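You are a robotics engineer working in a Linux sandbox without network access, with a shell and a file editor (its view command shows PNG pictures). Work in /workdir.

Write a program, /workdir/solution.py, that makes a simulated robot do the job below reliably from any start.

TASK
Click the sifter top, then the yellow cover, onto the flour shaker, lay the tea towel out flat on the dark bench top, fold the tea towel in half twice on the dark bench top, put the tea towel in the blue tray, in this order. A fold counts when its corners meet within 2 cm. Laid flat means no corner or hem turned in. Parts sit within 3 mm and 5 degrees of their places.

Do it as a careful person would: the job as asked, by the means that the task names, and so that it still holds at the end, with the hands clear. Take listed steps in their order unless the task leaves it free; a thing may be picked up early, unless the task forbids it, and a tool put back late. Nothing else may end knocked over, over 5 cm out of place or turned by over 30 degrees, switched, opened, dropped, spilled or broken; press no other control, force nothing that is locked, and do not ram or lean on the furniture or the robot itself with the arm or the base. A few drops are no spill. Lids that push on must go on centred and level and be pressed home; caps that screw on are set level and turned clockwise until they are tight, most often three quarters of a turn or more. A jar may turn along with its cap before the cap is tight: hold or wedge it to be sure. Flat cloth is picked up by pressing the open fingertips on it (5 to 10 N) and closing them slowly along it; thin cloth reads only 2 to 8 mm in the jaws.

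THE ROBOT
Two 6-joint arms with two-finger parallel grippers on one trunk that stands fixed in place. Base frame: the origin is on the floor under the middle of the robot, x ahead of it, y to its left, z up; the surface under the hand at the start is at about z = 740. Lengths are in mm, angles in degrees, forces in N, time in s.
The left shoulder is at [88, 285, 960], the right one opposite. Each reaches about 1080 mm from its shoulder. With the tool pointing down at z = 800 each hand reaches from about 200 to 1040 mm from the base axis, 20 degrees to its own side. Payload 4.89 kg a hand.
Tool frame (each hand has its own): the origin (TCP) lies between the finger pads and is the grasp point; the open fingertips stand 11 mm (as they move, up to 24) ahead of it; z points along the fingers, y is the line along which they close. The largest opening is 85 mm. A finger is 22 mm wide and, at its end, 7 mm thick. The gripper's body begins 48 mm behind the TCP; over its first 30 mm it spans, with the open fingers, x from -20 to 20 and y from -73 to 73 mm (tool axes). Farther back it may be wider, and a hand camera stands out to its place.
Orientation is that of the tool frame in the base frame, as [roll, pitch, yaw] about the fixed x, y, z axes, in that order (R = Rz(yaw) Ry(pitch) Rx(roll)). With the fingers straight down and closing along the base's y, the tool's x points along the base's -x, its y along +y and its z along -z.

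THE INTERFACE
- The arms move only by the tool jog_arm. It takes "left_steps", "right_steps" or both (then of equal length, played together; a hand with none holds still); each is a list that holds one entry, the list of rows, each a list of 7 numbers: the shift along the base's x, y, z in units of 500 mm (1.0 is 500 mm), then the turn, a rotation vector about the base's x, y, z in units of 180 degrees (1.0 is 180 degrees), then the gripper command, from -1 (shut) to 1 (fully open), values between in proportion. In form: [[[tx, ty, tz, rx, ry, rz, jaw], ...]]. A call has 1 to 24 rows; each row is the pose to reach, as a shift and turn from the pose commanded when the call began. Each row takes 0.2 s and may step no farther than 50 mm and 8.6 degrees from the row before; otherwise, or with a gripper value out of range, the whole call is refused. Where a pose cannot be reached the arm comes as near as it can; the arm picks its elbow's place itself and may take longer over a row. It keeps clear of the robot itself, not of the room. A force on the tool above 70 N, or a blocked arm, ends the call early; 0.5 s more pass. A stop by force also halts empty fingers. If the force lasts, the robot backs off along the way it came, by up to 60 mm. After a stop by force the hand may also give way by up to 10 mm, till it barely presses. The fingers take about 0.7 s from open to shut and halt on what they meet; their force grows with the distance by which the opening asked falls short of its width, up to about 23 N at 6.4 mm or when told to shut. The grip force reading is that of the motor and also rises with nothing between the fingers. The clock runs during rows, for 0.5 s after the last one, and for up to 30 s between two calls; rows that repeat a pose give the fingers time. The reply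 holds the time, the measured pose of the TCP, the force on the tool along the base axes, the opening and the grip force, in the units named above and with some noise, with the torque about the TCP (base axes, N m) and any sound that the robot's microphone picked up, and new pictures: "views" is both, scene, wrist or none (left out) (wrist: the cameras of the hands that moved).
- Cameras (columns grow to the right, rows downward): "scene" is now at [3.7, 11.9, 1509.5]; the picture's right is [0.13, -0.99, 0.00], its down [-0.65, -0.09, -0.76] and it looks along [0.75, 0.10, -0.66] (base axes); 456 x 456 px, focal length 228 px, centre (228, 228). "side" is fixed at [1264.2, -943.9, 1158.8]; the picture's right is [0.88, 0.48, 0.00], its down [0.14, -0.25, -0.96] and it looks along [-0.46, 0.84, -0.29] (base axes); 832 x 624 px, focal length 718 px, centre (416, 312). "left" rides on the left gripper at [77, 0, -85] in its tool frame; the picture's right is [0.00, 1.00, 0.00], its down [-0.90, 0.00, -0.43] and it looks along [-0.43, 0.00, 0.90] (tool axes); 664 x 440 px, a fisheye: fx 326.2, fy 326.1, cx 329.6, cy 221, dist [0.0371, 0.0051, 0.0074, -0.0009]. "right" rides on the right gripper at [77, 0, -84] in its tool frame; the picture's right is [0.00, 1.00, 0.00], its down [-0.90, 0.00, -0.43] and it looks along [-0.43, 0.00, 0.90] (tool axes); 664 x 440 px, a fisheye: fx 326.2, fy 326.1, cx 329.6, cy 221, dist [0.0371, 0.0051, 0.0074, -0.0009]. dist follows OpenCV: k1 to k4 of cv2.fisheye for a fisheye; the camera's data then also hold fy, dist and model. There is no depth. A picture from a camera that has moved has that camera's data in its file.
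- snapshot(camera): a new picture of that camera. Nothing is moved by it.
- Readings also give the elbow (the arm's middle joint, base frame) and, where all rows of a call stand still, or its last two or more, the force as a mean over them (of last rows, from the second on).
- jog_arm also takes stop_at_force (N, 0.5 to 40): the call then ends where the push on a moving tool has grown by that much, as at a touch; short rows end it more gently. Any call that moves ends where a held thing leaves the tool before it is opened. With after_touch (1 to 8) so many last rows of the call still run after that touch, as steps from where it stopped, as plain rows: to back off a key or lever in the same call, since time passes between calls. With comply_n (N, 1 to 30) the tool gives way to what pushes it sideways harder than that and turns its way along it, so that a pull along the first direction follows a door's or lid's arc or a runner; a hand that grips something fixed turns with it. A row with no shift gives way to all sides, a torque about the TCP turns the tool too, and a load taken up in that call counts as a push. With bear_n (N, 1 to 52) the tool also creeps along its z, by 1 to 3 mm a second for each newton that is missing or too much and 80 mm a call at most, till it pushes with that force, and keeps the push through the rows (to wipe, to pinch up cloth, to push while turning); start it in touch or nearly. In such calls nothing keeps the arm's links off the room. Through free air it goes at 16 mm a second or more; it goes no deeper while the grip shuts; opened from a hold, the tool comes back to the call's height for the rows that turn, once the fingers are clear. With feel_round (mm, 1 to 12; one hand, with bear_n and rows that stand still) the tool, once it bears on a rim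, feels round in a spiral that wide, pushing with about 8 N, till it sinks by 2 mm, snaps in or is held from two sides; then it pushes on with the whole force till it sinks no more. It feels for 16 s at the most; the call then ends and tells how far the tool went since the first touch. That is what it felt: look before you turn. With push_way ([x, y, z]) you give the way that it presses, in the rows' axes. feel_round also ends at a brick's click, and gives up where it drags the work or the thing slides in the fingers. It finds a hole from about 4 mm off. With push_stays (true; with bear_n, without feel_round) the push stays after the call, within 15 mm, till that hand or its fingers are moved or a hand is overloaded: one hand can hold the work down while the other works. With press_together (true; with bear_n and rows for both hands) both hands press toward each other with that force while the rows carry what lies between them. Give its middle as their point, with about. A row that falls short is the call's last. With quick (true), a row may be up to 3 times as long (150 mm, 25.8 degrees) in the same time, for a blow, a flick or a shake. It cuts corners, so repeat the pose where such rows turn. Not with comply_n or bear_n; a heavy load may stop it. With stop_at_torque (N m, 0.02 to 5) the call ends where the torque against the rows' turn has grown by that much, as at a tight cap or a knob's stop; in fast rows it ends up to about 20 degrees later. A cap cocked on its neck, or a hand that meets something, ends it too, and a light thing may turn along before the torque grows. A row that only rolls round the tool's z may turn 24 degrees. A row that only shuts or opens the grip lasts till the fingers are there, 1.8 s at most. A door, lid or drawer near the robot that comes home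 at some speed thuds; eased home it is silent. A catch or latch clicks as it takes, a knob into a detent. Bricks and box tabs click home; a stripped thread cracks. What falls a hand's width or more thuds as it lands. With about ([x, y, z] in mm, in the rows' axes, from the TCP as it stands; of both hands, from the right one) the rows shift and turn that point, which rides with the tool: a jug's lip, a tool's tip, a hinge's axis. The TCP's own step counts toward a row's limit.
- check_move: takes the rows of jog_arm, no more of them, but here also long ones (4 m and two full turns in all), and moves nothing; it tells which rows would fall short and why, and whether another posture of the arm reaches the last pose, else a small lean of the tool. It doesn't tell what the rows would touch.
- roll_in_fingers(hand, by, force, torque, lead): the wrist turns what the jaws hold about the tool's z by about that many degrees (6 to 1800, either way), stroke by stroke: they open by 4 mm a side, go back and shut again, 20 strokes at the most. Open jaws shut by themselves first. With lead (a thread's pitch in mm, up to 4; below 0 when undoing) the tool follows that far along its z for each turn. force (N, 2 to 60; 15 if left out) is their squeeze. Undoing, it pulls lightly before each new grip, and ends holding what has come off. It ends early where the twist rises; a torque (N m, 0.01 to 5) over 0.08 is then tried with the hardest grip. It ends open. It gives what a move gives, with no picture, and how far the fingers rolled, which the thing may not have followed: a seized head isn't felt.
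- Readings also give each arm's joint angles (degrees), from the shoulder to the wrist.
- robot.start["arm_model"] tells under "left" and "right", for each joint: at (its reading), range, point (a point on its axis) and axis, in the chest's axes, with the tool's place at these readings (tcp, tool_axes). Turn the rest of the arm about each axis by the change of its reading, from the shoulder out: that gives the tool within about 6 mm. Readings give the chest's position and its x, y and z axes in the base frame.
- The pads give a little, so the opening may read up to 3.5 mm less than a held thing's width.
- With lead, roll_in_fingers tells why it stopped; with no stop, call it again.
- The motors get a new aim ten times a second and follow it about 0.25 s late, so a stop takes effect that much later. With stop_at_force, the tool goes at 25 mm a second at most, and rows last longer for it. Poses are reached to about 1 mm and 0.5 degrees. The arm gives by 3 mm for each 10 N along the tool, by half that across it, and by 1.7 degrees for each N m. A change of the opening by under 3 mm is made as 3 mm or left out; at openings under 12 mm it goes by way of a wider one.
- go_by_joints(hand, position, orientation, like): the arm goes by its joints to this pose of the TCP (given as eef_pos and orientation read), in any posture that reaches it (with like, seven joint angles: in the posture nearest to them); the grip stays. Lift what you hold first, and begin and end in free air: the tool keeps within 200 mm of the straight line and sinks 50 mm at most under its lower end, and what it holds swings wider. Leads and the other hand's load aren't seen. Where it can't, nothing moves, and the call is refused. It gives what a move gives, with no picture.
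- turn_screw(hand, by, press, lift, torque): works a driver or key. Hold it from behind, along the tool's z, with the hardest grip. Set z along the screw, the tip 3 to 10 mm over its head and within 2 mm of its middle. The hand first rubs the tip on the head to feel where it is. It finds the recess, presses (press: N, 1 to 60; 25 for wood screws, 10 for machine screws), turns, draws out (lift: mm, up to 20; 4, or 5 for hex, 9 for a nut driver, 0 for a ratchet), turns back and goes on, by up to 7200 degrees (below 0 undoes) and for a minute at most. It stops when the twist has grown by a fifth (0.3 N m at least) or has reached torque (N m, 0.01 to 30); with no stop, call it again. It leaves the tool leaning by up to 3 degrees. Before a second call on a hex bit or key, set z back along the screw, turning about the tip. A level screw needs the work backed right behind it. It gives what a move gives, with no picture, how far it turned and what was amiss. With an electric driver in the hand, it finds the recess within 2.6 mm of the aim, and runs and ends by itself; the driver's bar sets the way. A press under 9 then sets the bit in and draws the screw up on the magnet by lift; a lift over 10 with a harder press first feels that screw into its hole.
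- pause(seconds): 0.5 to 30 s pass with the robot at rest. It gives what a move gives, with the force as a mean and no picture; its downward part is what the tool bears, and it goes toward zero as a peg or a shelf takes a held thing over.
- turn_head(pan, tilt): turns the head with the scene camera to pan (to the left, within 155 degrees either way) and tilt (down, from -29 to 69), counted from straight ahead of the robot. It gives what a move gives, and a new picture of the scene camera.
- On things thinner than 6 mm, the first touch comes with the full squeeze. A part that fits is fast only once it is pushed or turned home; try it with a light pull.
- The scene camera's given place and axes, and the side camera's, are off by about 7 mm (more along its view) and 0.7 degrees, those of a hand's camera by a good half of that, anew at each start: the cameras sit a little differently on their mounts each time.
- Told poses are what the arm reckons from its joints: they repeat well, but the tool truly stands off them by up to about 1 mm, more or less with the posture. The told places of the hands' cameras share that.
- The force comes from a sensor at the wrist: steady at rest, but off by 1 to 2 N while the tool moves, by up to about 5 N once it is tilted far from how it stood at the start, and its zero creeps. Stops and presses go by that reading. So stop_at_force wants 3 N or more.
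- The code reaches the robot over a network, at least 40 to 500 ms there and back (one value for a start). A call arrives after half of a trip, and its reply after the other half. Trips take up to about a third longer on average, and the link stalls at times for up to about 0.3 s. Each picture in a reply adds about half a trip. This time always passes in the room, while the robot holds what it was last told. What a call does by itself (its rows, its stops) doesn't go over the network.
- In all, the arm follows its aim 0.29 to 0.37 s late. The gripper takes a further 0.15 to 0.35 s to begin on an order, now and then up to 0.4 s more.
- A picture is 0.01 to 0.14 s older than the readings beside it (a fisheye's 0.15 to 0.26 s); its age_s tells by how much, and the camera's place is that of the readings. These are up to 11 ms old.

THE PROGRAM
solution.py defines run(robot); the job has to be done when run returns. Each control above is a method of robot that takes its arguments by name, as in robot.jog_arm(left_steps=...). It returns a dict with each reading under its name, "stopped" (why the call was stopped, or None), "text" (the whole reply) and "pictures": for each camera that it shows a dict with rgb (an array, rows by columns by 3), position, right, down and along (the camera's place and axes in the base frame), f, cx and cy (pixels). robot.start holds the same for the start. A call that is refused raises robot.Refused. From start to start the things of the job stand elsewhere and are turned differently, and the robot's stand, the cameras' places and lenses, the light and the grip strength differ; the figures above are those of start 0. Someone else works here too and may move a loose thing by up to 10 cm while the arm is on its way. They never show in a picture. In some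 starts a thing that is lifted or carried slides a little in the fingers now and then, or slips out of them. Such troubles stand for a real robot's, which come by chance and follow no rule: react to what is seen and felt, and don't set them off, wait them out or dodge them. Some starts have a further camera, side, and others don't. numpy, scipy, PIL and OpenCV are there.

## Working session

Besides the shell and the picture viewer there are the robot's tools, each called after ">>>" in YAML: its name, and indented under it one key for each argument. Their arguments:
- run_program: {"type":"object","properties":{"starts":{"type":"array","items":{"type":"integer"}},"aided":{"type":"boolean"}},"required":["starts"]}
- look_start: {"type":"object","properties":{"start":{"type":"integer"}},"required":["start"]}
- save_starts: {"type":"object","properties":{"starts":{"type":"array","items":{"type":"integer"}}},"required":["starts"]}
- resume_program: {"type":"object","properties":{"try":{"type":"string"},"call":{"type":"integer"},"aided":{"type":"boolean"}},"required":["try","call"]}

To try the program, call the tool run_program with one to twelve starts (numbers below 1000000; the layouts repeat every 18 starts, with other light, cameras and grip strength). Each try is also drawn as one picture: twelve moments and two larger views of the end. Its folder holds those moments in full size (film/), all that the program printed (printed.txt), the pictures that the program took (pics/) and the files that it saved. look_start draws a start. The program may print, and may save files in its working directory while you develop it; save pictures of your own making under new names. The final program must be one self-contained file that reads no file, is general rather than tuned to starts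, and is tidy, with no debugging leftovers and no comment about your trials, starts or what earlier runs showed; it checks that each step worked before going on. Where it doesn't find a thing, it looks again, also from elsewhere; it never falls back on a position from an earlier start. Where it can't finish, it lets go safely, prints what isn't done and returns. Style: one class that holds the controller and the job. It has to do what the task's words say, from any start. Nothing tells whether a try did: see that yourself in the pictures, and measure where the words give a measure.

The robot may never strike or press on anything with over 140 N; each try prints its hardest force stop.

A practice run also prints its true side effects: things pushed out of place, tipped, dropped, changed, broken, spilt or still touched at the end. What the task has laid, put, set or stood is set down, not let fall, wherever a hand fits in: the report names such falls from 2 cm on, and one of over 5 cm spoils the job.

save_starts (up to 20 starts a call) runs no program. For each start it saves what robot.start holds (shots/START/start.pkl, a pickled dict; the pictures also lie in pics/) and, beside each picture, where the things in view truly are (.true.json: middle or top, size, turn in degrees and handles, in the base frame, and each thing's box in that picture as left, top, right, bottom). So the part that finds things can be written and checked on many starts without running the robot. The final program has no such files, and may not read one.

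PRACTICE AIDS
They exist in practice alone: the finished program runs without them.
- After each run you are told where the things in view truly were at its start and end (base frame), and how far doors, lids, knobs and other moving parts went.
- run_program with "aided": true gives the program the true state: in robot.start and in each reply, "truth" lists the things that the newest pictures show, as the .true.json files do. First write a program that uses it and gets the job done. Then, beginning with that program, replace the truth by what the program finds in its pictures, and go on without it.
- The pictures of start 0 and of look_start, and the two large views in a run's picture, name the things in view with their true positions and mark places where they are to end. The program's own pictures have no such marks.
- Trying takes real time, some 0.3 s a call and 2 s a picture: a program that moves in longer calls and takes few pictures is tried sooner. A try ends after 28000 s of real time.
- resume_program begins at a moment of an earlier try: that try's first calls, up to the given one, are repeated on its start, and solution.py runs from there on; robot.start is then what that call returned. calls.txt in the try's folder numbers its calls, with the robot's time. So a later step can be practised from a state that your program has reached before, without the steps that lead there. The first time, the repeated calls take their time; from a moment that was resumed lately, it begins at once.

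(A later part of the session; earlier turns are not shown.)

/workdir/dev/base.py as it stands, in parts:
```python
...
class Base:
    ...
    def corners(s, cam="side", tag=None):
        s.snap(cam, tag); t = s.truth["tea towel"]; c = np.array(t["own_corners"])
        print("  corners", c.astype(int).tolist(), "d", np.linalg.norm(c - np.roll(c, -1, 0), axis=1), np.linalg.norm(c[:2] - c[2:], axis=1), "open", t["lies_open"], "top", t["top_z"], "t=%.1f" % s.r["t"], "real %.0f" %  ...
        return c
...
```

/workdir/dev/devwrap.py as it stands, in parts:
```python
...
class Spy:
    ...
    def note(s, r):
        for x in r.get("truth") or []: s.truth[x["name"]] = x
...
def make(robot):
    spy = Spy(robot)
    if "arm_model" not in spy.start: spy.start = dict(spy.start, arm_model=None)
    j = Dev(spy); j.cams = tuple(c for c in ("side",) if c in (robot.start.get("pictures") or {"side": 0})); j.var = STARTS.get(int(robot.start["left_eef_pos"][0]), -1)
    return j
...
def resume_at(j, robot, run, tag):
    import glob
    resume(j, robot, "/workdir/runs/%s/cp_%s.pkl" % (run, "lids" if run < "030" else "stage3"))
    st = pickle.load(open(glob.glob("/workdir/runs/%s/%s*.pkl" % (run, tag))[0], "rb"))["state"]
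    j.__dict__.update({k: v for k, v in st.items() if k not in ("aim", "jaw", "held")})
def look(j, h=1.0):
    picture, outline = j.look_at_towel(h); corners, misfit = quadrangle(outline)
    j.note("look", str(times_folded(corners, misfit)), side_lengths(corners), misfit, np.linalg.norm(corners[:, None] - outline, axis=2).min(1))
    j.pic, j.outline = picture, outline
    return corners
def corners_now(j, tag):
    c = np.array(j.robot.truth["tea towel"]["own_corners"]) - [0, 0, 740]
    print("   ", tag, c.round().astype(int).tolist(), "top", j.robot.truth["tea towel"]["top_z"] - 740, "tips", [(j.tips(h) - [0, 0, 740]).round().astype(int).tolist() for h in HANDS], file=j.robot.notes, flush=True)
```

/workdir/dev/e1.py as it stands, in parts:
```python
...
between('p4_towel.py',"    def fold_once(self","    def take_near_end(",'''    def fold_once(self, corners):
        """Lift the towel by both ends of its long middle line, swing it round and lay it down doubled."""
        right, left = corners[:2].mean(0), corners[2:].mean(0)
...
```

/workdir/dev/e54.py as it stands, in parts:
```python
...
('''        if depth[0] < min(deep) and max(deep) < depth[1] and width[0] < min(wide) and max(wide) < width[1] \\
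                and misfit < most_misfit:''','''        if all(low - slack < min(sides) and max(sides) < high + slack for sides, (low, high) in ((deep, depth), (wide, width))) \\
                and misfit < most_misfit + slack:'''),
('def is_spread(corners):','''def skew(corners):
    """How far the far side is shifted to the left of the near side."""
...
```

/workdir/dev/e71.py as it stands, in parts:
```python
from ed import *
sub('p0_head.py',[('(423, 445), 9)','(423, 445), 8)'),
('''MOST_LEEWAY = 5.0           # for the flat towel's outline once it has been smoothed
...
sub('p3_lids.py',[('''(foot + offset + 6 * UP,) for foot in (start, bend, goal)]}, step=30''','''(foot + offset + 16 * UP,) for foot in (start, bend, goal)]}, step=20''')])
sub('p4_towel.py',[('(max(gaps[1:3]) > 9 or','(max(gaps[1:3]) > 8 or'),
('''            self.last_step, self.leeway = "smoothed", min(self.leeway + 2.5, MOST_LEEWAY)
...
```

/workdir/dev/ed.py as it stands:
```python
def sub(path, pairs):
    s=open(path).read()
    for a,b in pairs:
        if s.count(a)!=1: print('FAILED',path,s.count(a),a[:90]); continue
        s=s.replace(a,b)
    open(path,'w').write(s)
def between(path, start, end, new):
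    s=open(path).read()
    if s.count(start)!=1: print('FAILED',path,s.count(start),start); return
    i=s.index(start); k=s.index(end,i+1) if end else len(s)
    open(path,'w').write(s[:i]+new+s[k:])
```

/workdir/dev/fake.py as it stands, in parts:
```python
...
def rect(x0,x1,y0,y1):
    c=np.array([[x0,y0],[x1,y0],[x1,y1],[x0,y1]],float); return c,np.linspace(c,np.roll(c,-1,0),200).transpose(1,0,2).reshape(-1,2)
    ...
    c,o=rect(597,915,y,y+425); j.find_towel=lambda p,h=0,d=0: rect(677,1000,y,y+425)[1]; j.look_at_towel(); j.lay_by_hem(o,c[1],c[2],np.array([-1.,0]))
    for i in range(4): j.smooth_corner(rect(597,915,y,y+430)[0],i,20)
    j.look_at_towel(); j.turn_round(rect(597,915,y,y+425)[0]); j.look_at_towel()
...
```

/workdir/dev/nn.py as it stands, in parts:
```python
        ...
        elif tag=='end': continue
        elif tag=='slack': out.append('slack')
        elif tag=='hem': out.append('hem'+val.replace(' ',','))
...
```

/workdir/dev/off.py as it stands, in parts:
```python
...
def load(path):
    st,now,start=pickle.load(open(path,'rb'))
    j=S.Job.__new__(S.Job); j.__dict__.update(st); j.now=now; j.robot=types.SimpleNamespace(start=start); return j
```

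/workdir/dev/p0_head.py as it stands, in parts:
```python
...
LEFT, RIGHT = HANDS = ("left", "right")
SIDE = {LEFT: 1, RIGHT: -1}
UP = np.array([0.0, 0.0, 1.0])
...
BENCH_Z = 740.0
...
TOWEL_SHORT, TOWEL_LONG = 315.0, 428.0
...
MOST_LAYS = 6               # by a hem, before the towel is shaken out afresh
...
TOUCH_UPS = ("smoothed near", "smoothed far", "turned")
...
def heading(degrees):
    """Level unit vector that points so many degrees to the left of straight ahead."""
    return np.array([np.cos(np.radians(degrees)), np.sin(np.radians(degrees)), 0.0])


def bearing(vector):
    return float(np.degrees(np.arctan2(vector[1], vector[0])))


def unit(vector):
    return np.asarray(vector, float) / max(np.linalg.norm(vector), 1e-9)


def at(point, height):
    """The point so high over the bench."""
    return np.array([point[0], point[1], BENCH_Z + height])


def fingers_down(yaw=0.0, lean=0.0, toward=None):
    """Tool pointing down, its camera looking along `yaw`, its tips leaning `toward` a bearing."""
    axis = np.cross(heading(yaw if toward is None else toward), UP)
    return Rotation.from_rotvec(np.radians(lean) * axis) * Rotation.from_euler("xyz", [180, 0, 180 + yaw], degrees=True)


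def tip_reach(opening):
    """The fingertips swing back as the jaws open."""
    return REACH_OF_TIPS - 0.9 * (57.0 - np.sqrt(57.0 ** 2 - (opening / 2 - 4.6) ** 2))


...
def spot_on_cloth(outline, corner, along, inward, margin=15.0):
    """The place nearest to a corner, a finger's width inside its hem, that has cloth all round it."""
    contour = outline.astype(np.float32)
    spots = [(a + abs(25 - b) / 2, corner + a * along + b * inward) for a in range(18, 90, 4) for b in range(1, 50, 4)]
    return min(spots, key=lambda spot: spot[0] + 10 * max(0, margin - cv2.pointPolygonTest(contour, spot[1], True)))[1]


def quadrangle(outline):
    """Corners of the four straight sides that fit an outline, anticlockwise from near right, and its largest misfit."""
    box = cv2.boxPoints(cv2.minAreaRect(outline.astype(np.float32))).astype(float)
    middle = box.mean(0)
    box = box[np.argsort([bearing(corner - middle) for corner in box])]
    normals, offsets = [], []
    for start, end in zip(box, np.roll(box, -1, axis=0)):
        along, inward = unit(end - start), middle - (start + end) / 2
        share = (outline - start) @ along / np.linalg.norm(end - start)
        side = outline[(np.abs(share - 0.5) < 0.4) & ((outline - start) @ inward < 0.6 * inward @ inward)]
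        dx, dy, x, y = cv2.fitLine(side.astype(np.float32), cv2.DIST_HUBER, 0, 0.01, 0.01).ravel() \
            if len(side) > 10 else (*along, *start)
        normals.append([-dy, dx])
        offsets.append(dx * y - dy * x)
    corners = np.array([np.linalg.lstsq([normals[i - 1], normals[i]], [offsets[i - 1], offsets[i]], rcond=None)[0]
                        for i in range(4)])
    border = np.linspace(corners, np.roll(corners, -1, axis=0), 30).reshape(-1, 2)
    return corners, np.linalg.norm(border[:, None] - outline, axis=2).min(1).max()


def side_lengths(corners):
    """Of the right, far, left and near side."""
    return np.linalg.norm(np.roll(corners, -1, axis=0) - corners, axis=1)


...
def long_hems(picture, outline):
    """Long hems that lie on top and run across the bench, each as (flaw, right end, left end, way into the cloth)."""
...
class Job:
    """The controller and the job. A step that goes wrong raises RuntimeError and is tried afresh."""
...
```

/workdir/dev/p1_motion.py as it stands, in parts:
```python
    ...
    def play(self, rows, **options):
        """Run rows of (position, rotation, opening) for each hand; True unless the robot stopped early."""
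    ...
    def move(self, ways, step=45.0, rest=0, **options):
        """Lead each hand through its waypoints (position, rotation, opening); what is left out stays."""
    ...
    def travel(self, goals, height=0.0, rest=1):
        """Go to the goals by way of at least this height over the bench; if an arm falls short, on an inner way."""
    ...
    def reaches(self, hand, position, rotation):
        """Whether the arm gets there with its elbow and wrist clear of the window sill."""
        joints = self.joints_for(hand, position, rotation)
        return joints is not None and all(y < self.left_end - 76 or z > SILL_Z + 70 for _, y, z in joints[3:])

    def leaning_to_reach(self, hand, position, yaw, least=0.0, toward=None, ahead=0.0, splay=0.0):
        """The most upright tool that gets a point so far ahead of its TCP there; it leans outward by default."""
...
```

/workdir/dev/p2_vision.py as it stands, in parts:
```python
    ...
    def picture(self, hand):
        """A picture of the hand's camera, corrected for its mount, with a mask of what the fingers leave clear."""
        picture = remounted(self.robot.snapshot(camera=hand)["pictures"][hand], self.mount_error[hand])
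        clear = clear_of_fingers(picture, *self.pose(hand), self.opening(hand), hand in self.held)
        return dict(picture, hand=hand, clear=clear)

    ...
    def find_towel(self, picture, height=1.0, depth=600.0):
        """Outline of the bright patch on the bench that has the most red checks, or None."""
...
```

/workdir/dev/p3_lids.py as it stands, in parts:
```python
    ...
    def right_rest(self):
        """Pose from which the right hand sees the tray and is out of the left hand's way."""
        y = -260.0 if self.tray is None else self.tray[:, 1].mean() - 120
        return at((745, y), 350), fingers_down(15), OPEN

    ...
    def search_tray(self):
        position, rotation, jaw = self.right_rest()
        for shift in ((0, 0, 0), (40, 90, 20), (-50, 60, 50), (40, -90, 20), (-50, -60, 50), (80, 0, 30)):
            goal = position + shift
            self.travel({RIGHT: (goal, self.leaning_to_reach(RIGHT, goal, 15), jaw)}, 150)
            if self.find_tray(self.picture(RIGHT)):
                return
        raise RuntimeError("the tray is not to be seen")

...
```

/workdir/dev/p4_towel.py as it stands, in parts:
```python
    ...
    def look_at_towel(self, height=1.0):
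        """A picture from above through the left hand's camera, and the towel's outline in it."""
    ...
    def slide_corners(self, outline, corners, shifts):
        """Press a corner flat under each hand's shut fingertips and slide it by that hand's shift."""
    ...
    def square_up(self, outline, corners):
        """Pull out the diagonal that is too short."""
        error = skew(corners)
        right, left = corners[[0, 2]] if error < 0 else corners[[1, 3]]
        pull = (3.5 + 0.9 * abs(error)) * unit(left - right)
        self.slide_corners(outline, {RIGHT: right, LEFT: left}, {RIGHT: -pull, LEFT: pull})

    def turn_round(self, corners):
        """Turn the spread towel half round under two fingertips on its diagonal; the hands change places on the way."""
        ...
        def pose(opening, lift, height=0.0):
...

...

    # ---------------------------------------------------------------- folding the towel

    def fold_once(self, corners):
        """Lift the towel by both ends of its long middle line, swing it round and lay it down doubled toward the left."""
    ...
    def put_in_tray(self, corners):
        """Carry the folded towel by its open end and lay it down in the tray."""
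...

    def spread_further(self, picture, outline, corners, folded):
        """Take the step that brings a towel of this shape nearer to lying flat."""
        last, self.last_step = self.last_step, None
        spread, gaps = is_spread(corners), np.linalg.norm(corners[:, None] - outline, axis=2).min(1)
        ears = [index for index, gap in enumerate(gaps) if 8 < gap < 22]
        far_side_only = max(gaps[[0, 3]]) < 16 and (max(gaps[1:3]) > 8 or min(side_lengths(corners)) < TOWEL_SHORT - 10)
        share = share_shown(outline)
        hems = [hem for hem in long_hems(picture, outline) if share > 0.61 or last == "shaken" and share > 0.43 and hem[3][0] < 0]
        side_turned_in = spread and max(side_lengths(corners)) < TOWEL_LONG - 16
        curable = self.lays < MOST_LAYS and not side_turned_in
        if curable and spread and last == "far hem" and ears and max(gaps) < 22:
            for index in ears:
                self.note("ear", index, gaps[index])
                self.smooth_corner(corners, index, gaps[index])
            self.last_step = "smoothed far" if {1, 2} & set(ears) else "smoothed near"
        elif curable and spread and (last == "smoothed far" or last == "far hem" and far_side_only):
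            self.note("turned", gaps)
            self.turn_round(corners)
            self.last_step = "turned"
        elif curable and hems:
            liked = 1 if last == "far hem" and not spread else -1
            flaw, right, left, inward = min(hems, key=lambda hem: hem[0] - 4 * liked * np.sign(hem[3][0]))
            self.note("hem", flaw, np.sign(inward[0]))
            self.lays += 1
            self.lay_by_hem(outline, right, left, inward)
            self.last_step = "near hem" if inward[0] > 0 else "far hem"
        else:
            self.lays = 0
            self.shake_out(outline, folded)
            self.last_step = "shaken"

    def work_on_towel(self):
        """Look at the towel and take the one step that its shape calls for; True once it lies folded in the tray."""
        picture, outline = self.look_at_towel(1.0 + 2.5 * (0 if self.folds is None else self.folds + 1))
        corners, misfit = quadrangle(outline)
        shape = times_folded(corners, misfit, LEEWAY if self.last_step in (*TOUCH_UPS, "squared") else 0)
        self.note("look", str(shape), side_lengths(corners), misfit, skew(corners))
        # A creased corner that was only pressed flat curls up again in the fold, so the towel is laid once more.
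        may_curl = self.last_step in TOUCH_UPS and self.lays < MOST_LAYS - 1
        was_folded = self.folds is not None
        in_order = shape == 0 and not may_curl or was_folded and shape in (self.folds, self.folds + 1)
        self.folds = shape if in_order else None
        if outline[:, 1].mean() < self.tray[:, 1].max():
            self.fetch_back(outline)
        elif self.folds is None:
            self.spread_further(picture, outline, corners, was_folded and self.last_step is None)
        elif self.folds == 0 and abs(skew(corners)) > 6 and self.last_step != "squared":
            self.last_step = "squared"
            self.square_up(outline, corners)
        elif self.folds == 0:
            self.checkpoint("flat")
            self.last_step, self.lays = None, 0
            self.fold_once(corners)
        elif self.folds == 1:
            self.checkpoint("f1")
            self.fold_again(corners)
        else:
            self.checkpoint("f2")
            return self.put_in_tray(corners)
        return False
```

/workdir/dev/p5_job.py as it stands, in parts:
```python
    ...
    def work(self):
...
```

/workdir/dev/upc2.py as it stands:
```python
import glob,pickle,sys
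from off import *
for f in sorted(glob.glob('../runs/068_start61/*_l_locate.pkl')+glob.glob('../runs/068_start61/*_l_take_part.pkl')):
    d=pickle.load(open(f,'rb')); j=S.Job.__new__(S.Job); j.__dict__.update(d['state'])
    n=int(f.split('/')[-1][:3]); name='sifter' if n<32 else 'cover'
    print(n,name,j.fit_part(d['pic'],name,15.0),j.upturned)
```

View /workdir/tmp/a.png

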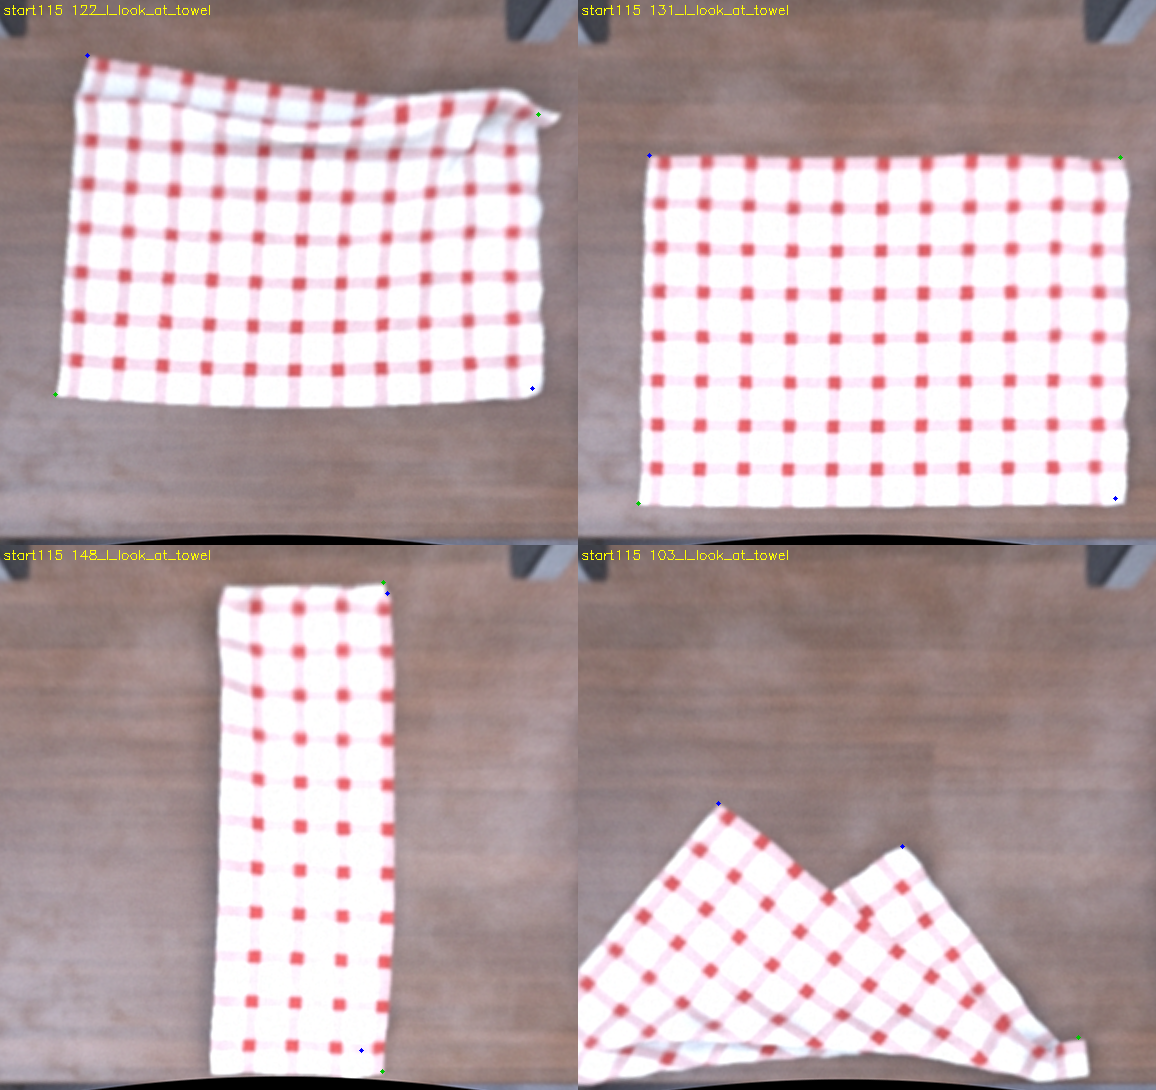

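```bash
cd /workdir/dev; cat > st7.py <<'EOF'
import glob,re,os,pickle,sys,numpy as np
sys.path.insert(0,'/workdir'); import solution as S
for d in sorted(glob.glob('/workdir/runs/0[67][07]_start*')):
    if not os.path.exists(d+'/notes.txt'): continue
    L=open(d+'/notes.txt').read().splitlines()
    prev=None; out=[]
    for l in L:
        t=l.split()[0]
        if t=='look':
            w=l.split(); n=int(w[1][1:])
            D=pickle.load(open(glob.glob(d+'/%03d_*.pkl'%n)[0],'rb')); tt=D['truth'].get('tea towel')
            if tt and tt['lies_open']>0.9:
                j=S.Job.__new__(S.Job); j.__dict__.update(D['state'])
                o=j.find_towel(D['pic'],1); c,m=S.quadrangle(o)
                T=np.array(tt['own_corners']); k=np.linalg.norm(c[:,None]-T[:,:2],axis=2).argmin(0)
                out.append('%s#%d[%s]'%(prev,n,' '.join('c%d:%d/%d'%(k[i],T[i,2]-740,np.linalg.norm(c[k[i]]-T[i,:2])) if (T[i,2]-740>5 or np.linalg.norm(c[k[i]]-T[i,:2])>8) else 'c%d'%k[i] for i in range(4))))
            elif w[3]=='1' and tt: out.append('=> '+re.search(r'gaps \[(\d+, \d+)',l).group(1))
            prev='sq'
        elif t=='hem': prev='F' if l.split()[4]=='-1' else 'N'
        elif t=='ear': prev='e'
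        elif t=='turned': prev='T'
    if out: print(d[14:].replace('start',''),' '.join(out))
EOF
python3 st7.py
```

```text
060_37 F#293[c0 c1 c2 c3] => 3, 11
060_39 F#219[c0 c1 c2 c3] => 6, 8
060_40 F#134[c1:9/5 c0:8/4 c3 c2] sq#143[c1:7/4 c0:8/5 c3 c2] T#182[c3 c2 c1 c0] F#209[c3 c2 c1 c0]
060_41 F#133[c0 c1 c2:12/3 c3] F#161[c0 c1 c2 c3] sq#170[c0 c1 c2 c3] => 2, 7
060_42 F#243[c2 c3 c0 c1] => 5, 7
060_47 F#243[c2 c3 c0 c1:12/10] sq#252[c2 c3 c0 c1:10/2] => 1, 11
060_49 N#168[c3 c2:19/32 c1 c0:1/31] F#252[c1:1/24 c0:18/27 c3 c2:1/51] F#279[c1:1/35 c0:11/28 c3 c2:1/46]
060_50 F#130[c1 c0:8/5 c3 c2] sq#139[c1 c0:10/1 c3 c2]
060_51 F#175[c0 c1:1/9 c2 c3] T#213[c2 c3 c0 c1:1/50] T#251[c0 c1:1/13 c2 c3]
067_44 F#295[c3 c2 c1 c0] => 2, 10
067_54 F#117[c3 c2:7/5 c1 c0] => 6, 16
067_55 F#312[c2 c3 c0:6/0 c1:1/15]
067_57 F#131[c0 c1 c2:1/25 c3] e#141[c0 c1 c2 c3] sq#150[c0 c1 c2 c3] => 4, 19
067_58 F#277[c0 c1:1/25 c2 c3] e#287[c0 c1:1/29 c2 c3] T#302[c2 c3 c0 c1] F#329[c2 c3 c0 c1] => 2, 7
067_59 F#164[c0 c1 c2:1/40 c3] e#174[c0 c1 c2:1/38 c3] T#189[c2 c3 c0:1/38 c1] F#216[c2:7/4 c3 c0 c1:1/10] sq#225[c2:9/3 c3 c0:7/3 c1] => 3, 10
067_60 F#133[c3 c2:1/64 c1 c0:6/8] F#175[c1 c0 c3 c2] => 8, 13
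067_62 F#163[c2:1/8 c3 c0 c1] => 3, 6
067_63 F#205[c2:1/24 c3 c0 c1:1/8] e#222[c2 c3 c0 c1] => 17, 18
067_64 F#295[c2:7/6 c3 c0:4/29 c1:4/32] F#372[c0:6/3 c1 c2:3/34 c3:7/34]
070_103 F#318[c2 c3 c0 c1] => 7, 11
070_105 F#258[c2:3/13 c3 c0 c1] e#268[c2:3/12 c3 c0 c1] F#296[c2:1/8 c3 c0 c1] sq#305[c2 c3 c0 c1] => 6, 18
070_107 F#306[c0 c1:1/22 c2:1/10 c3:8/4] e#323[c0 c1:1/23 c2:3/8 c3:8/5] T#338[c2 c3 c0 c1:9/5] F#365[c2 c3 c0 c1:10/7] sq#374[c2 c3 c0 c1:7/1] => 1, 12
070_108 N#131[c2:1/16 c3:1/25 c0 c1] F#158[c2 c3 c0 c1] => 2, 7
070_112 F#120[c1 c0:6/3 c3 c2] => 4, 4
070_113 N#138[c3:-1/10 c2:7/1 c1 c0:1/36] F#165[c3 c2:6/2 c1 c0] => 8, 13
070_114 F#158[c2 c3 c0 c1] => 6, 8
070_115 F#131[c1 c0:15/10 c3 c2] => 10, 26
070_116 F#169[c0 c1 c2:1/34 c3:13/5] e#179[c0 c1 c2:1/34 c3:13/4] T#194[c2 c3 c0:1/33 c1:13/7] F#221[c2 c3 c0 c1:1/11] e#231[c2 c3 c0 c1:1/9] T#246[c0:1/8 c1 c2 c3] F#273[c0 c1 c2 c3] sq#282[c0 c1 c2 c3] => 3, 4
070_117 F#188[c2 c3 c0 c1:1/24] e#198[c2 c3 c0 c1:1/23] T#213[c0 c1 c2 c3] F#222[c0 c1 c2 c3] F#251[c0 c1:1/12 c2 c3] sq#260[c0 c1:1/8 c2 c3] => 4, 5
070_118 F#227[c0 c1:1/23 c2 c3] F#254[c0 c1:1/23 c2 c3] e#264[c0 c1:1/23 c2 c3] T#279[c2 c3 c0 c1] F#306[c2 c3 c0 c1] => 5, 5
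070_119 F#167[c0 c1 c2:9/7 c3] => 3, 6
```

```bash
cd /workdir/dev; cat > e72.py <<'EOF'
from ed import *
sub('p0_head.py',[('''def side_lengths(corners):''','''def shortfalls(outline, corners):
    """How far an outline stays away from each of the corners."""
    return np.linalg.norm(corners[:, None] - outline, axis=2).min(1)


def side_lengths(corners):'''),
('return corners, np.linalg.norm(border[:, None] - outline, axis=2).min(1).max()','return corners, shortfalls(outline, border).max()'),
('"""How far an outline stays away from each of the corners."""\n    return np.linalg.norm(corners[:, None] - outline','"""How far an outline stays away from each of the points."""\n    return np.linalg.norm(points[:, None] - outline'),
('def shortfalls(outline, corners)','def shortfalls(outline, points)')])
sub('p4_towel.py',[('''    # ---------------------------------------------------------------- folding the towel
''','''    def raised_corners(self, outline, corners):
        """Corners that stand up from the bench: they look whole from over the middle, but fall short from outside."""
        raised = set()
        for pair in ({RIGHT: 1, LEFT: 2}, {RIGHT: 0, LEFT: 3}):
            goals = {}
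            for hand, index in pair.items():
                inward = unit(np.sign(corners.mean(0) - corners[index]))
                view = at(corners[index] - 80 * inward, 175)
                goals[hand] = (view, self.leaning_to_reach(hand, view, bearing(inward)))
            self.travel(goals)
            for hand, index in pair.items():
                aslant = self.find_towel(self.picture(hand))
                self.note("aslant", index, 10 * shortfalls(outline, corners)[index], 10 * shortfalls(aslant, corners)[index])
                if aslant is not None and (shortfalls(aslant, corners) - shortfalls(outline, corners))[index] > 7:
                    raised.add(index)
        return raised

    # ---------------------------------------------------------------- folding the towel
'''),
('def spread_further(self, picture, outline, corners, folded):','def spread_further(self, picture, outline, corners, raised, folded):'),
('np.linalg.norm(corners[:, None] - outline, axis=2).min(1)','shortfalls(outline, corners)'),
('(last == "smoothed far" or last == "far hem" and far_side_only)','(last == "smoothed far" or raised & {0, 3} or last == "far hem" and far_side_only)'),
('''        # A creased corner that was only pressed flat curls up again in the fold, so the towel is laid once more.
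        may_curl = self.last_step in TOUCH_UPS and self.lays < MOST_LAYS - 1
        was_folded = self.folds is not None
''','''        # A corner that stands up, or was only pressed flat, curls in during the fold: the towel is laid once more.
        was_folded, touched_up = self.folds is not None, self.last_step in TOUCH_UPS
        choosy = shape == 0 and not was_folded and self.lays < MOST_LAYS - 1
        raised = self.raised_corners(outline, corners) if choosy and not touched_up else set()
        may_curl = choosy and (touched_up or raised)
'''),
('self.spread_further(picture, outline, corners, was_folded','self.spread_further(picture, outline, corners, raised, was_folded')])
sub('fake.py',[("    for i in range(4): j.smooth_corner","    j.look_at_towel(); j.raised_corners(*rect(597,925,y,y+435)[::-1]); j.fold_once(rect(597,915,y,y+425)[0]); j.look_at_towel(); j.raised_corners(*rect(597,925,y,y+435)[::-1]); j.turn_round(rect(597,915,y,y+425)[0]); j.look_at_towel(); j.raised_corners(*rect(597,925,y,y+435)[::-1]); j.square_up(*rect(597,925,y,y+435)[::-1])\n    for i in range(4): j.smooth_corner")])
sub('nn.py',[("        elif tag=='slack'","        elif tag=='aslant': out.append('a'+val.replace(' ',','))\n        elif tag=='slack'")])
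EOF
PYTHONPATH=. python3 e72.py
cat > r15.py <<'EOF'
def run(robot):
    j = make(robot); j.cams = ()
    try:
        resume_at(j, robot, "070_start115", "131"); j.cams = ()
        for _ in range(6):
            j.work_on_towel(); corners_now(j, "now")
            if j.folds == 0 and j.last_step is None: break
        look(j, 3.5)
    except Exception:
        print(traceback.format_exc()[-400:], file=j.robot.notes, flush=True)
EOF
./mk.sh p0_head.py p1_motion.py p2_vision.py p3_lids.py p4_towel.py p5_job.py devwrap.py r15.py; python3 fake.py 2>&1 | grep -v put_in_tray | head; sed -n 129,132p ../runs/070_start115/calls.txt | cut -c1-150
```

```text
ok
013_start0 -70.0
True
013_start2 -0.08497923242452998
  short right [883.  30. 870.] ['smooth_corner']
True
129 250.8 s jog_arm
130 254.4 s jog_arm
131 254.5 s snapshot
132 258.4 s jog_arm
```

>>> resume_program:
  try: "070_start115"
  call: 131
  aided: true

```text
start 115: the program ran to its end; ended at 615 s after 153 calls; force stops 0; side effects: none; picture: runs/071_start115/film.png
truly, at the start (base frame, mm): flour shaker middle [921.0, 410.0, 784.0], turned 164.0 degrees; sifter top middle [775.0, 505.0, 751.0], turned 6.0 degrees; shaker cover middle [672.0, 404.0, 747.0], turned -39.0 degrees; tea towel middle [890.0, 153.0, 762.0], its own corners [[881.0, 279.0, 743.0], [835.0, 191.0, 741.0], [973.0, 38.0, 759.0], [909.0, 105.0, 749.0]], 20% lying open; dark bench top top [885.0, 100.0, 740.0], turned -90.0 degrees; linen tray top [780.0, -245.0, 744.0], turned -90.0 degrees; blue tray middle [780.0, -245.0, 755.0], turned -90.0 degrees
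truly, at the end (base frame, mm): flour shaker middle [924.0, 573.0, 784.0], turned 166.0 degrees; sifter top middle [924.0, 573.0, 831.0], turned 11.0 degrees; shaker cover middle [924.0, 573.0, 841.0], turned -38.0 degrees; tea towel middle [803.0, 145.0, 742.0], its own corners [[1024.0, 75.0, 741.0], [1015.0, 76.0, 753.0], [583.0, 75.0, 743.0], [587.0, 77.0, 741.0]], 51% lying open; dark bench top top [885.0, 100.0, 740.0], turned -90.0 degrees; linen tray top [780.0, -245.0, 744.0], turned -90.0 degrees; blue tray middle [780.0, -245.0, 755.0], turned -90.0 degrees
```

```bash
cd /workdir/dev; cat ../runs/071*/notes.txt | cut -c1-170
```

```text
look #3 t257 0 [313,433,315,438] 6 -3 | open 1.00 top 15 sides [307 430 313 424]
aslant #5 t262 1 63 84 
aslant #6 t262 2 49 47 
aslant #8 t266 0 40 189 
aslant #9 t266 3 22 22 
turned #9 t266 [4,6,5,2] 
    now [[596, 356, 3], [889, 376, 14], [938, -52, 1], [631, -73, 1]] top 14.0 tips [[736, 323, 107], [736, -17, 107]]
look #22 t299 0 [316,434,307,435] 7 -5 | open 0.98 top 14 sides [293 430 307 430]
hem #22 t299 6 -1 
slack #27 t318 [29,11] 
pinch #28 t319 [25,19] [25,25] 
stretch #30 t322 -12 False 395 
laid #39 t344 436 | open 0.96 top 14 sides [297 424 294 432]
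    now [[611, 365, 3], [919, 358, 11], [918, -70, 4], [607, -69, 1]] top 11.0 tips [[621, 352, 61], [617, -56, 61]]
look #47 t361 0 [317,437,316,436] 7 -3 | open 1.00 top 11 sides [308 428 311 434]
aslant #49 t366 1 49 91 
aslant #50 t366 2 19 124 
aslant #52 t371 0 40 61 
aslant #53 t371 3 65 65 
hem #53 t371 5 -1 
slack #58 t388 [29,3] 
pinch #59 t395 [25,18] [29,2] 
stretch #61 t397 -10 False 395 
laid #70 t419 436 | open 1.00 top 12 sides [303 424 304 434]
    now [[608, 363, 3], [918, 355, 11], [920, -71, 1], [608, -73, 1]] top 11.0 tips [[620, 351, 62], [617, -60, 61]]
look #78 t436 0 [318,437,318,437] 6 -4 | open 1.00 top 11 sides [310 426 312 436]
aslant #80 t442 1 56 70 
aslant #81 t442 2 32 107 
aslant #83 t446 0 39 60 
aslant #84 t446 3 50 50 
hem #84 t446 7 -1 
slack #89 t462 [29,10] 
pinch #90 t464 [25,25] [25,25] 
stretch #92 t466 -6 False 391 
laid #101 t488 436 | open 0.98 top 26 sides [296 414 309 436]
    now [[605, 365, 2], [916, 359, 11], [922, -67, 1], [608, -71, 1]] top 11.0 tips [[616, 352, 62], [617, -57, 61]]
look #109 t506 0 [318,437,317,437] 6 -3 | open 1.00 top 11 sides [311 426 314 436]
aslant #111 t511 1 61 61 
aslant #112 t511 2 30 118 
aslant #114 t515 0 47 57 
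aslant #115 t515 3 42 51 
hem #115 t515 6 -1 
pinch #120 t532 [25,19] [25,19] 
stretch #122 t534 -6 False 390 
laid #131 t556 437 | open 0.98 top 24 sides [297 417 303 437]
    now [[607, 363, 2], [917, 355, 11], [922, -71, 1], [609, -74, 1]] top 11.0 tips [[617, 349, 62], [617, -60, 62]]
look #139 t574 0 [316,435,317,438] 4 -1 | open 1.00 top 11 sides [310 426 313 437]
CHECKPOINT flat call 139 t=574 real 1551
pinch #144 t591 [25,17] [25,19] 
    now [[1024, 75, 1], [1015, 76, 13], [583, 75, 3], [587, 77, 1]] top 15.0 tips [[1006, 235, 110], [603, 235, 110]]
look #153 t615 1 [440,156,432,158] 7 [6,7,3,0] | open 0.51 top 15 gaps [4, 15, 428, 432, 437, 441]
```

```bash
cd /workdir/dev; cat > e73.py <<'EOF'
from ed import *
between('p4_towel.py','    def raised_corners(self','    # ---------------------------------------------------------------- folding the towel','''    def near_corner_raised(self, outline, corners):
        """A corner that stands up from the bench looks whole from over the middle, but falls short from outside."""
        near, goals = {RIGHT: 0, LEFT: 3}, {}
        for hand, index in near.items():
            view = at(corners[index], 175) - 80 * heading(-45 * SIDE[hand])
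            goals[hand] = (view, self.leaning_to_reach(hand, view, -45 * SIDE[hand]))
        self.travel(goals)
        aslant = {index: self.find_towel(self.picture(hand)) for hand, index in near.items()}
        return any((shortfalls(seen, corners) - shortfalls(outline, corners))[index] > 7
                   for index, seen in aslant.items() if seen is not None)

''')
sub('p4_towel.py',[('raised & {0, 3} or','raised or'),
('''        # A corner that stands up, or was only pressed flat, curls in during the fold: the towel is laid once more.
''','''        # A corner that stands up, or was only pressed flat, curls under in the fold: the towel is laid once more.
'''),
('raised = self.raised_corners(outline, corners) if choosy and not touched_up else set()','raised = choosy and not touched_up and self.near_corner_raised(outline, corners)')])
EOF
PYTHONPATH=. python3 e73.py; sed -i 's/raised_corners/near_corner_raised/g' fake.py
cat > final.py <<'EOF'
import re,ast
src=''.join(open(f).read() for f in 'p0_head.py p1_motion.py p2_vision.py p3_lids.py p4_towel.py p5_job.py'.split())
src=''.join(l for l in src.splitlines(True) if not re.match(r'\s*self\.(note|shot|closeup|checkpoint)\(',l))
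src=src.rstrip()+'\n\n\ndef run(robot):\n    Job(robot).work()\n'
open('/workdir/solution.py','w').write(src)
t=ast.parse(src)
defs=[n.name for n in ast.walk(t) if isinstance(n,ast.FunctionDef)]+[x.id for n in t.body if isinstance(n,ast.Assign) for tt in n.targets for x in ast.walk(tt) if isinstance(x,ast.Name)]
print('unused:',[d for d in defs if len(re.findall(r'\b%s\b'%d,src))<2])
methods={n.name for n in ast.walk(t) if isinstance(n,ast.FunctionDef)}; stored={n.attr for n in ast.walk(t) if isinstance(n,ast.Attribute) and isinstance(n.ctx,ast.Store)}
print('unknown attrs:',{n.attr for n in ast.walk(t) if isinstance(n,ast.Attribute) and isinstance(n.value,ast.Name) and n.value.id=='self'}-methods-stored)
import builtins
glob_names={n.name for n in t.body if isinstance(n,(ast.FunctionDef,ast.ClassDef))}|set(defs)|{'itertools','cv2','np','least_squares','Rotation'}|set(dir(builtins))
for f in ast.walk(t):
    if isinstance(f,ast.FunctionDef) and f.col_offset<=4:
        st={n.id for n in ast.walk(f) if isinstance(n,ast.Name) and isinstance(n.ctx,ast.Store)}|{a.arg for a in ast.walk(f) if isinstance(a,ast.arg)}|{n.name for n in ast.walk(f) if isinstance(n,ast.ExceptHandler)}
        ld={n.id for n in ast.walk(f) if isinstance(n,ast.Name) and isinstance(n.ctx,ast.Load)}
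        if st-ld-{'_','self'}: print(f.name,'unused locals',st-ld-{'_','self'})
        if ld-st-glob_names: print(f.name,'undefined',ld-st-glob_names)
print(len(src.splitlines()),'lines; longest',max(map(len,src.splitlines())), 'over 125:',sum(len(l)>125 for l in src.splitlines()))
EOF
python3 final.py; python3 fake.py 2>&1 | grep -v put_in_tray | head; sed -n '/def spread_further/,$p' ../solution.py
```

```text
unused: ['__init__']
unknown attrs: set()
search_tray unused locals {'rotation'}
spread_further unused locals {'flaw'}
1297 lines; longest 136 over 125: 10
013_start0 -70.0
True
013_start2 -0.08497923242452998
  short right [883.  30. 870.] ['smooth_corner']
True
    def spread_further(self, picture, outline, corners, raised, folded):
        """Take the step that brings a towel of this shape nearer to lying flat."""
        last, self.last_step = self.last_step, None
        spread, gaps = is_spread(corners), shortfalls(outline, corners)
        ears = [index for index, gap in enumerate(gaps) if 8 < gap < 22]
        far_side_only = max(gaps[[0, 3]]) < 16 and (max(gaps[1:3]) > 8 or min(side_lengths(corners)) < TOWEL_SHORT - 10)
        share = share_shown(outline)
        hems = [hem for hem in long_hems(picture, outline) if share > 0.61 or last == "shaken" and share > 0.43 and hem[3][0] < 0]
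        side_turned_in = spread and max(side_lengths(corners)) < TOWEL_LONG - 16
        curable = self.lays < MOST_LAYS and not side_turned_in
        if curable and spread and last == "far hem" and ears and max(gaps) < 22:
            for index in ears:
                self.smooth_corner(corners, index, gaps[index])
            self.last_step = "smoothed far" if {1, 2} & set(ears) else "smoothed near"
        elif curable and spread and (last == "smoothed far" or raised or last == "far hem" and far_side_only):
            self.turn_round(corners)
            self.last_step = "turned"
        elif curable and hems:
            liked = 1 if last == "far hem" and not spread else -1
            flaw, right, left, inward = min(hems, key=lambda hem: hem[0] - 4 * liked * np.sign(hem[3][0]))
            self.lays += 1
            self.lay_by_hem(outline, right, left, inward)
            self.last_step = "near hem" if inward[0] > 0 else "far hem"
        else:
            self.lays = 0
            self.shake_out(outline, folded)
            self.last_step = "shaken"

    def work_on_towel(self):
        """Look at the towel and take the one step that its shape calls for; True once it lies folded in the tray."""
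        picture, outline = self.look_at_towel(1.0 + 2.5 * (0 if self.folds is None else self.folds + 1))
        corners, misfit = quadrangle(outline)
        shape = times_folded(corners, misfit, LEEWAY if self.last_step in (*TOUCH_UPS, "squared") else 0)
        # A corner that stands up, or was only pressed flat, curls under in the fold: the towel is laid once more.
        was_folded, touched_up = self.folds is not None, self.last_step in TOUCH_UPS
        choosy = shape == 0 and not was_folded and self.lays < MOST_LAYS - 1
        raised = choosy and not touched_up and self.near_corner_raised(outline, corners)
        may_curl = choosy and (touched_up or raised)
        in_order = shape == 0 and not may_curl or was_folded and shape in (self.folds, self.folds + 1)
        self.folds = shape if in_order else None
        if outline[:, 1].mean() < self.tray[:, 1].max():
            self.fetch_back(outline)
        elif self.folds is None:
            self.spread_further(picture, outline, corners, raised, was_folded and self.last_step is None)
        elif self.folds == 0 and abs(skew(corners)) > 6 and self.last_step != "squared":
            self.last_step = "squared"
            self.square_up(outline, corners)
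        elif self.folds == 0:
            self.last_step, self.lays = None, 0
            self.fold_once(corners)
        elif self.folds == 1:
            self.fold_again(corners)
        else:
            return self.put_in_tray(corners)
        return False
    # ---------------------------------------------------------------- the job

    def let_part_go(self):
        """Set down on the bench a part that is still held, and take the hands away."""
        if RIGHT in self.held:
            self.put_part_back(RIGHT)
        self.let_go({RIGHT: OPEN})
        self.travel({RIGHT: self.right_rest()}, 155, rest=0)
        if LEFT in self.held:
            self.put_part_back(LEFT)
        self.let_go({LEFT: 78})
        self.move({LEFT: (at(self.aim[LEFT][0], max(155, self.aim[LEFT][0][2] - BENCH_Z)),)})

    def put_part_back(self, hand):
        foot, offset, rotation = self.put_back
        self.travel({hand: (foot + offset + 20 * UP, rotation)}, 155)
        self.set_down(hand, foot, offset)

    def persist(self, step, recover, tries):
        """Run a step until it gives True, getting the hands free after each mishap."""
        for _ in range(tries):
            try:
                if step():
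                    return True
            except (RuntimeError, self.robot.Refused) as trouble:
                print("Trying again:", trouble)
                try:
                    recover()
                except (RuntimeError, self.robot.Refused) as trouble:
                    print("While letting go:", trouble)
        return False

    def work(self):
        stages = [("survey the bench", self.survey, self.let_part_go, 3),
                  ("click the sifter top on", lambda: self.click_on("sifter"), self.let_part_go, 7),
                  ("click the cover on", lambda: self.click_on("cover"), self.let_part_go, 7),
                  ("make room for the towel", self.clear_bench, self.let_part_go, 4),
                  ("lay out, fold and put away the towel", self.work_on_towel, self.hands_off, 45),
                  ("stand the shaker back", self.return_shaker, self.let_part_go, 3)]
        for index, (_, step, recover, tries) in enumerate(stages):
            if not self.persist(step, recover, tries):
                print("Not done:", "; ".join(stage[0] for stage in stages[index:]))
                return
        self.move({LEFT: (at(self.aim[LEFT][0], 200),)})
        print("Done.")


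def run(robot):
    Job(robot).work()
```

```bash
cd /workdir/dev; awk 'length>120 {print FILENAME":"FNR": "$0}' p0_head.py p1_motion.py p2_vision.py p3_lids.py p4_towel.py p5_job.py | grep -v 'self.note('
```

```text
p0_head.py:216:         if all(low - slack < min(sides) and max(sides) < high + slack for sides, (low, high) in ((deep, depth), (wide, width))) \
p0_head.py:245:     turns = [np.angle((part ** 4 / (np.abs(part) ** 3 + 1e-9)).sum(), deg=True) / 4 for part in np.array_split(slope, 6)]
p0_head.py:258:         if TOWEL_LONG - 75 < length < TOWEL_LONG + 20 and along[1] > 0.55 and np.ptp(depths) > 215 and depths.min() > -175:
p1_motion.py:133:             if self.reaches(hand, tcp, rotation) and self.reaches(hand, at(tcp, max(tcp[2] - BENCH_Z, 110) + 20), rotation):
p2_vision.py:52:                     - to_plane(remounted(b, error[b["hand"]]), in_b, BENCH_Z) for a, b, in_a, in_b in links if len(in_a)]
p3_lids.py:112:             if not self.move({LEFT: [(place + offset + 45 * UP,), (place + offset,)]}, step=15, rest=1, stop_at_force=8):
p3_lids.py:187:         """Carry a lid to the shaker and click it on. One that slipped out may only need the press, or lie on its top."""
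p4_towel.py:41:         for turn, lean in itertools.product((0, 20, -20, 90, 45, -45), (0, 6, -6, 12, -12, 18, -18, 25, -25, 32, -32, 38, -38)):
p4_towel.py:51:         self.play({hand: [(self.aim[hand][0] + [0.2 * (i % 2), 0, 0], rotation, width * share) for i, share in enumerate(shares, 1)]
p4_towel.py:187:         spots = {RIGHT: spot_on_cloth(outline, right, along, inward), LEFT: spot_on_cloth(outline, left, -along, inward)}
p4_towel.py:218:             self.slide_corners(outline, ends, {hand: [self.front + 25 - ends[hand][0], 2 * side] for hand, side in SIDE.items()})
p4_towel.py:238:             self.move({hand: [(self.aim[hand][0] + 50 * UP,), (at(roomy + [-40, 170 * side], 130), fingers_down(0, 20, 0))]
p4_towel.py:257:         self.play({hand: [pose(opening, 7, height) for opening in np.linspace(16, 1.3 * widest, 9)[1:].clip(0, widest)]}, bear_n=5)
p4_towel.py:279:         """Lift the towel by both ends of its long middle line, swing it round and lay it down doubled toward the left."""
p4_towel.py:286:                                        lean * (hand == LEFT), -90 if lean else None, splays[hand]) for hand, side in SIDE.items()}
p4_towel.py:328:         """Slide the folded towel's near end out over the bench's edge, take all its layers by their faces and lift it."""
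p4_towel.py:340:             rotation = fingers_down(-90 * SIDE[hand], 60 if hand == LEFT else 72, 0) * Rotation.from_euler("y", -12, degrees=True)
p4_towel.py:341:             ways[hand] = [(at((self.front + dx, y), height) - rotation.apply([0, -SIDE[hand] * jaw / 2, tip_reach(jaw)]), rotation, jaw)
p4_towel.py:386:         self.lead({hand: self.tips(hand)[1] + shift for hand in self.held}, [(self.front + 200, 430, 0), (self.front + 230, 30, 0)])
p4_towel.py:392:             idle = {hand: self.left_rest() if hand == LEFT else self.right_rest() for hand in HANDS if hand not in self.held}
p4_towel.py:406:         hems = [hem for hem in long_hems(picture, outline) if share > 0.61 or last == "shaken" and share > 0.43 and hem[3][0] < 0]
```

```bash
cd /workdir/dev; cp ../solution.py /workdir/tmp/before_wrap.py; cat > e74.py <<'EOF'
from ed import *
sub('p0_head.py',[('''        if all(low - slack < min(sides) and max(sides) < high + slack for sides, (low, high) in ((deep, depth), (wide, width))) \\
                and misfit < most_misfit + slack:
''','''        if misfit < most_misfit + slack and all(low - slack < min(sides) and max(sides) < high + slack
                                                for sides, (low, high) in ((deep, depth), (wide, width))):
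'''),
('''deg=True) / 4 for part in np.array_split(slope, 6)]''','''deg=True) / 4
             for part in np.array_split(slope, 6)]'''),
('''        if TOWEL_LONG - 75 < length < TOWEL_LONG + 20 and along[1] > 0.55 and np.ptp(depths) > 215 and depths.min() > -175:''',
'''        if -75 < length - TOWEL_LONG < 20 and along[1] > 0.55 and np.ptp(depths) > 215 and depths.min() > -175:''')])
sub('p1_motion.py',[('''            if self.reaches(hand, tcp, rotation) and self.reaches(hand, at(tcp, max(tcp[2] - BENCH_Z, 110) + 20), rotation):''',
'''            above = at(tcp, max(tcp[2] - BENCH_Z, 110) + 20)
            if self.reaches(hand, tcp, rotation) and self.reaches(hand, above, rotation):''')])
sub('p2_vision.py',[('''in_b, BENCH_Z) for a, b, in_a, in_b in links if len(in_a)]''','''in_b, BENCH_Z)
                    for a, b, in_a, in_b in links if len(in_a)]''')])
sub('p3_lids.py',[('''            if not self.move({LEFT: [(place + offset + 45 * UP,), (place + offset,)]}, step=15, rest=1, stop_at_force=8):''',
'''            way_down = [(place + offset + 45 * UP,), (place + offset,)]
            if not self.move({LEFT: way_down}, step=15, rest=1, stop_at_force=8):'''),
('"""Carry a lid to the shaker and click it on. One that slipped out may only need the press, or lie on its top."""','"""Carry a lid to the shaker and click it on. One that slipped out may only need the press, or be upturned."""'),
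('''        position, rotation, jaw = self.right_rest()''','''        position, _, jaw = self.right_rest()''')])
sub('p4_towel.py',[('''        for turn, lean in itertools.product((0, 20, -20, 90, 45, -45), (0, 6, -6, 12, -12, 18, -18, 25, -25, 32, -32, 38, -38)):''',
'''        leans = (0, 6, -6, 12, -12, 18, -18, 25, -25, 32, -32, 38, -38)
        for turn, lean in itertools.product((0, 20, -20, 90, 45, -45), leans):'''),
('''rotation, width * share) for i, share in enumerate(shares, 1)]''','''rotation, width * share)
                          for i, share in enumerate(shares, 1)]'''),
('''along, inward), LEFT: spot_on_cloth(''','''along, inward),
                 LEFT: spot_on_cloth('''),
('''            self.slide_corners(outline, ends, {hand: [self.front + 25 - ends[hand][0], 2 * side] for hand, side in SIDE.items()})''',
'''            shifts = {hand: [self.front + 25 - ends[hand][0], 2 * side] for hand, side in SIDE.items()}
            self.slide_corners(outline, ends, shifts)'''),
('''(self.aim[hand][0] + 50 * UP,), (at(roomy + [-40''','''(self.aim[hand][0] + 50 * UP,),
                              (at(roomy + [-40'''),
('''        self.play({hand: [pose(opening, 7, height) for opening in np.linspace(16, 1.3 * widest, 9)[1:].clip(0, widest)]}, bear_n=5)''',
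'''        openings = np.linspace(16, 1.3 * widest, 9)[1:].clip(0, widest)
        self.play({hand: [pose(opening, 7, height) for opening in openings]}, bear_n=5)'''),
('"""Lift the towel by both ends of its long middle line, swing it round and lay it down doubled toward the left."""','"""Lift the towel by both ends of its long middle line, swing it round and lay it down doubled."""'),
('''splays[hand]) for hand, side in SIDE.items()}''','''splays[hand])
                    for hand, side in SIDE.items()}'''),
('''"""Slide the folded towel's near end out over the bench's edge, take all its layers by their faces and lift it."""''','''"""Slide the folded towel's near end out over the bench's edge and lift all its layers by their faces."""'''),
('''            rotation = fingers_down(-90 * SIDE[hand], 60 if hand == LEFT else 72, 0) * Rotation.from_euler("y", -12, degrees=True)
            ways[hand] = [(at((self.front + dx, y), height) - rotation.apply([0, -SIDE[hand] * jaw / 2, tip_reach(jaw)]), rotation, jaw)
                          for dx, height, jaw in path]''','''            side, lean = SIDE[hand], 60 if hand == LEFT else 72
            rotation = fingers_down(-90 * side, lean, 0) * Rotation.from_euler("y", -12, degrees=True)
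            ways[hand] = [(at((self.front + dx, y), height) - rotation.apply([0, -side * jaw / 2, tip_reach(jaw)]),
                           rotation, jaw) for dx, height, jaw in path]'''),
('''for hand in self.held}, [(self.front + 200, 430, 0)''','''for hand in self.held},
                  [(self.front + 200, 430, 0)'''),
('''else self.right_rest() for hand in HANDS if hand not in self.held}''','''else self.right_rest()
                    for hand in HANDS if hand not in self.held}'''),
('''long_hems(picture, outline) if share > 0.61''','''long_hems(picture, outline)
                if share > 0.61'''),
('''            flaw, right, left, inward = min(hems''','''            _, right, left, inward = min(hems'''),
('self.note("hem", flaw, np.sign','self.note("hem", _, np.sign'),
('''            return self.put_in_tray(corners)
        return False''','''            return self.put_in_tray(corners)
        return False
''')])
EOF
PYTHONPATH=. python3 e74.py; python3 final.py; diff /workdir/tmp/before_wrap.py ../solution.py | grep -c '^>'; python3 fake.py 2>&1 | grep -v put_in_tray | head; grep -n -B2 -A1 -- '# -------' ../solution.py | head -50; python3 upc2.py | tail -3
```

```text
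unused: ['__init__']
unknown attrs: set()
1313 lines; longest 120 over 125: 0
41
013_start0 -70.0
True
013_start2 -0.08497923242452998
  short right [883.  30. 870.] ['smooth_corner']
True
288-        self.last_step = None                           # what was last done to spread it
289-
290:    # ---------------------------------------------------------------- motion
291-
--
437-        return min(gaps)
438-
439:    # ---------------------------------------------------------------- seeing
440-
--
597-        return outlines(patches == checks.argmax())[0].astype(float) * step + [box[0], box[2]]
598-
599:    # ---------------------------------------------------------------- the bench and the shaker
600-
--
823-        return True
824-
825:    # ---------------------------------------------------------------- handling cloth
826-
--
951-        self.move({hand: [(self.aim[hand][0] + [*shift, height],) for height in (15, 100)] for hand in hands})
952-
953:    # ---------------------------------------------------------------- spreading the towel
954-
--
1089-                   for index, seen in aslant.items() if seen is not None)
1090-
1091:    # ---------------------------------------------------------------- folding the towel
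1092-
--
1263-        return False
1264-
1265:    # ---------------------------------------------------------------- the job
1266-
60 cover [645.9 -21.2 740. ] True
62 cover [645.9 -21.  740. ] True
83 cover [645.3 -20.2 740. ] False
```

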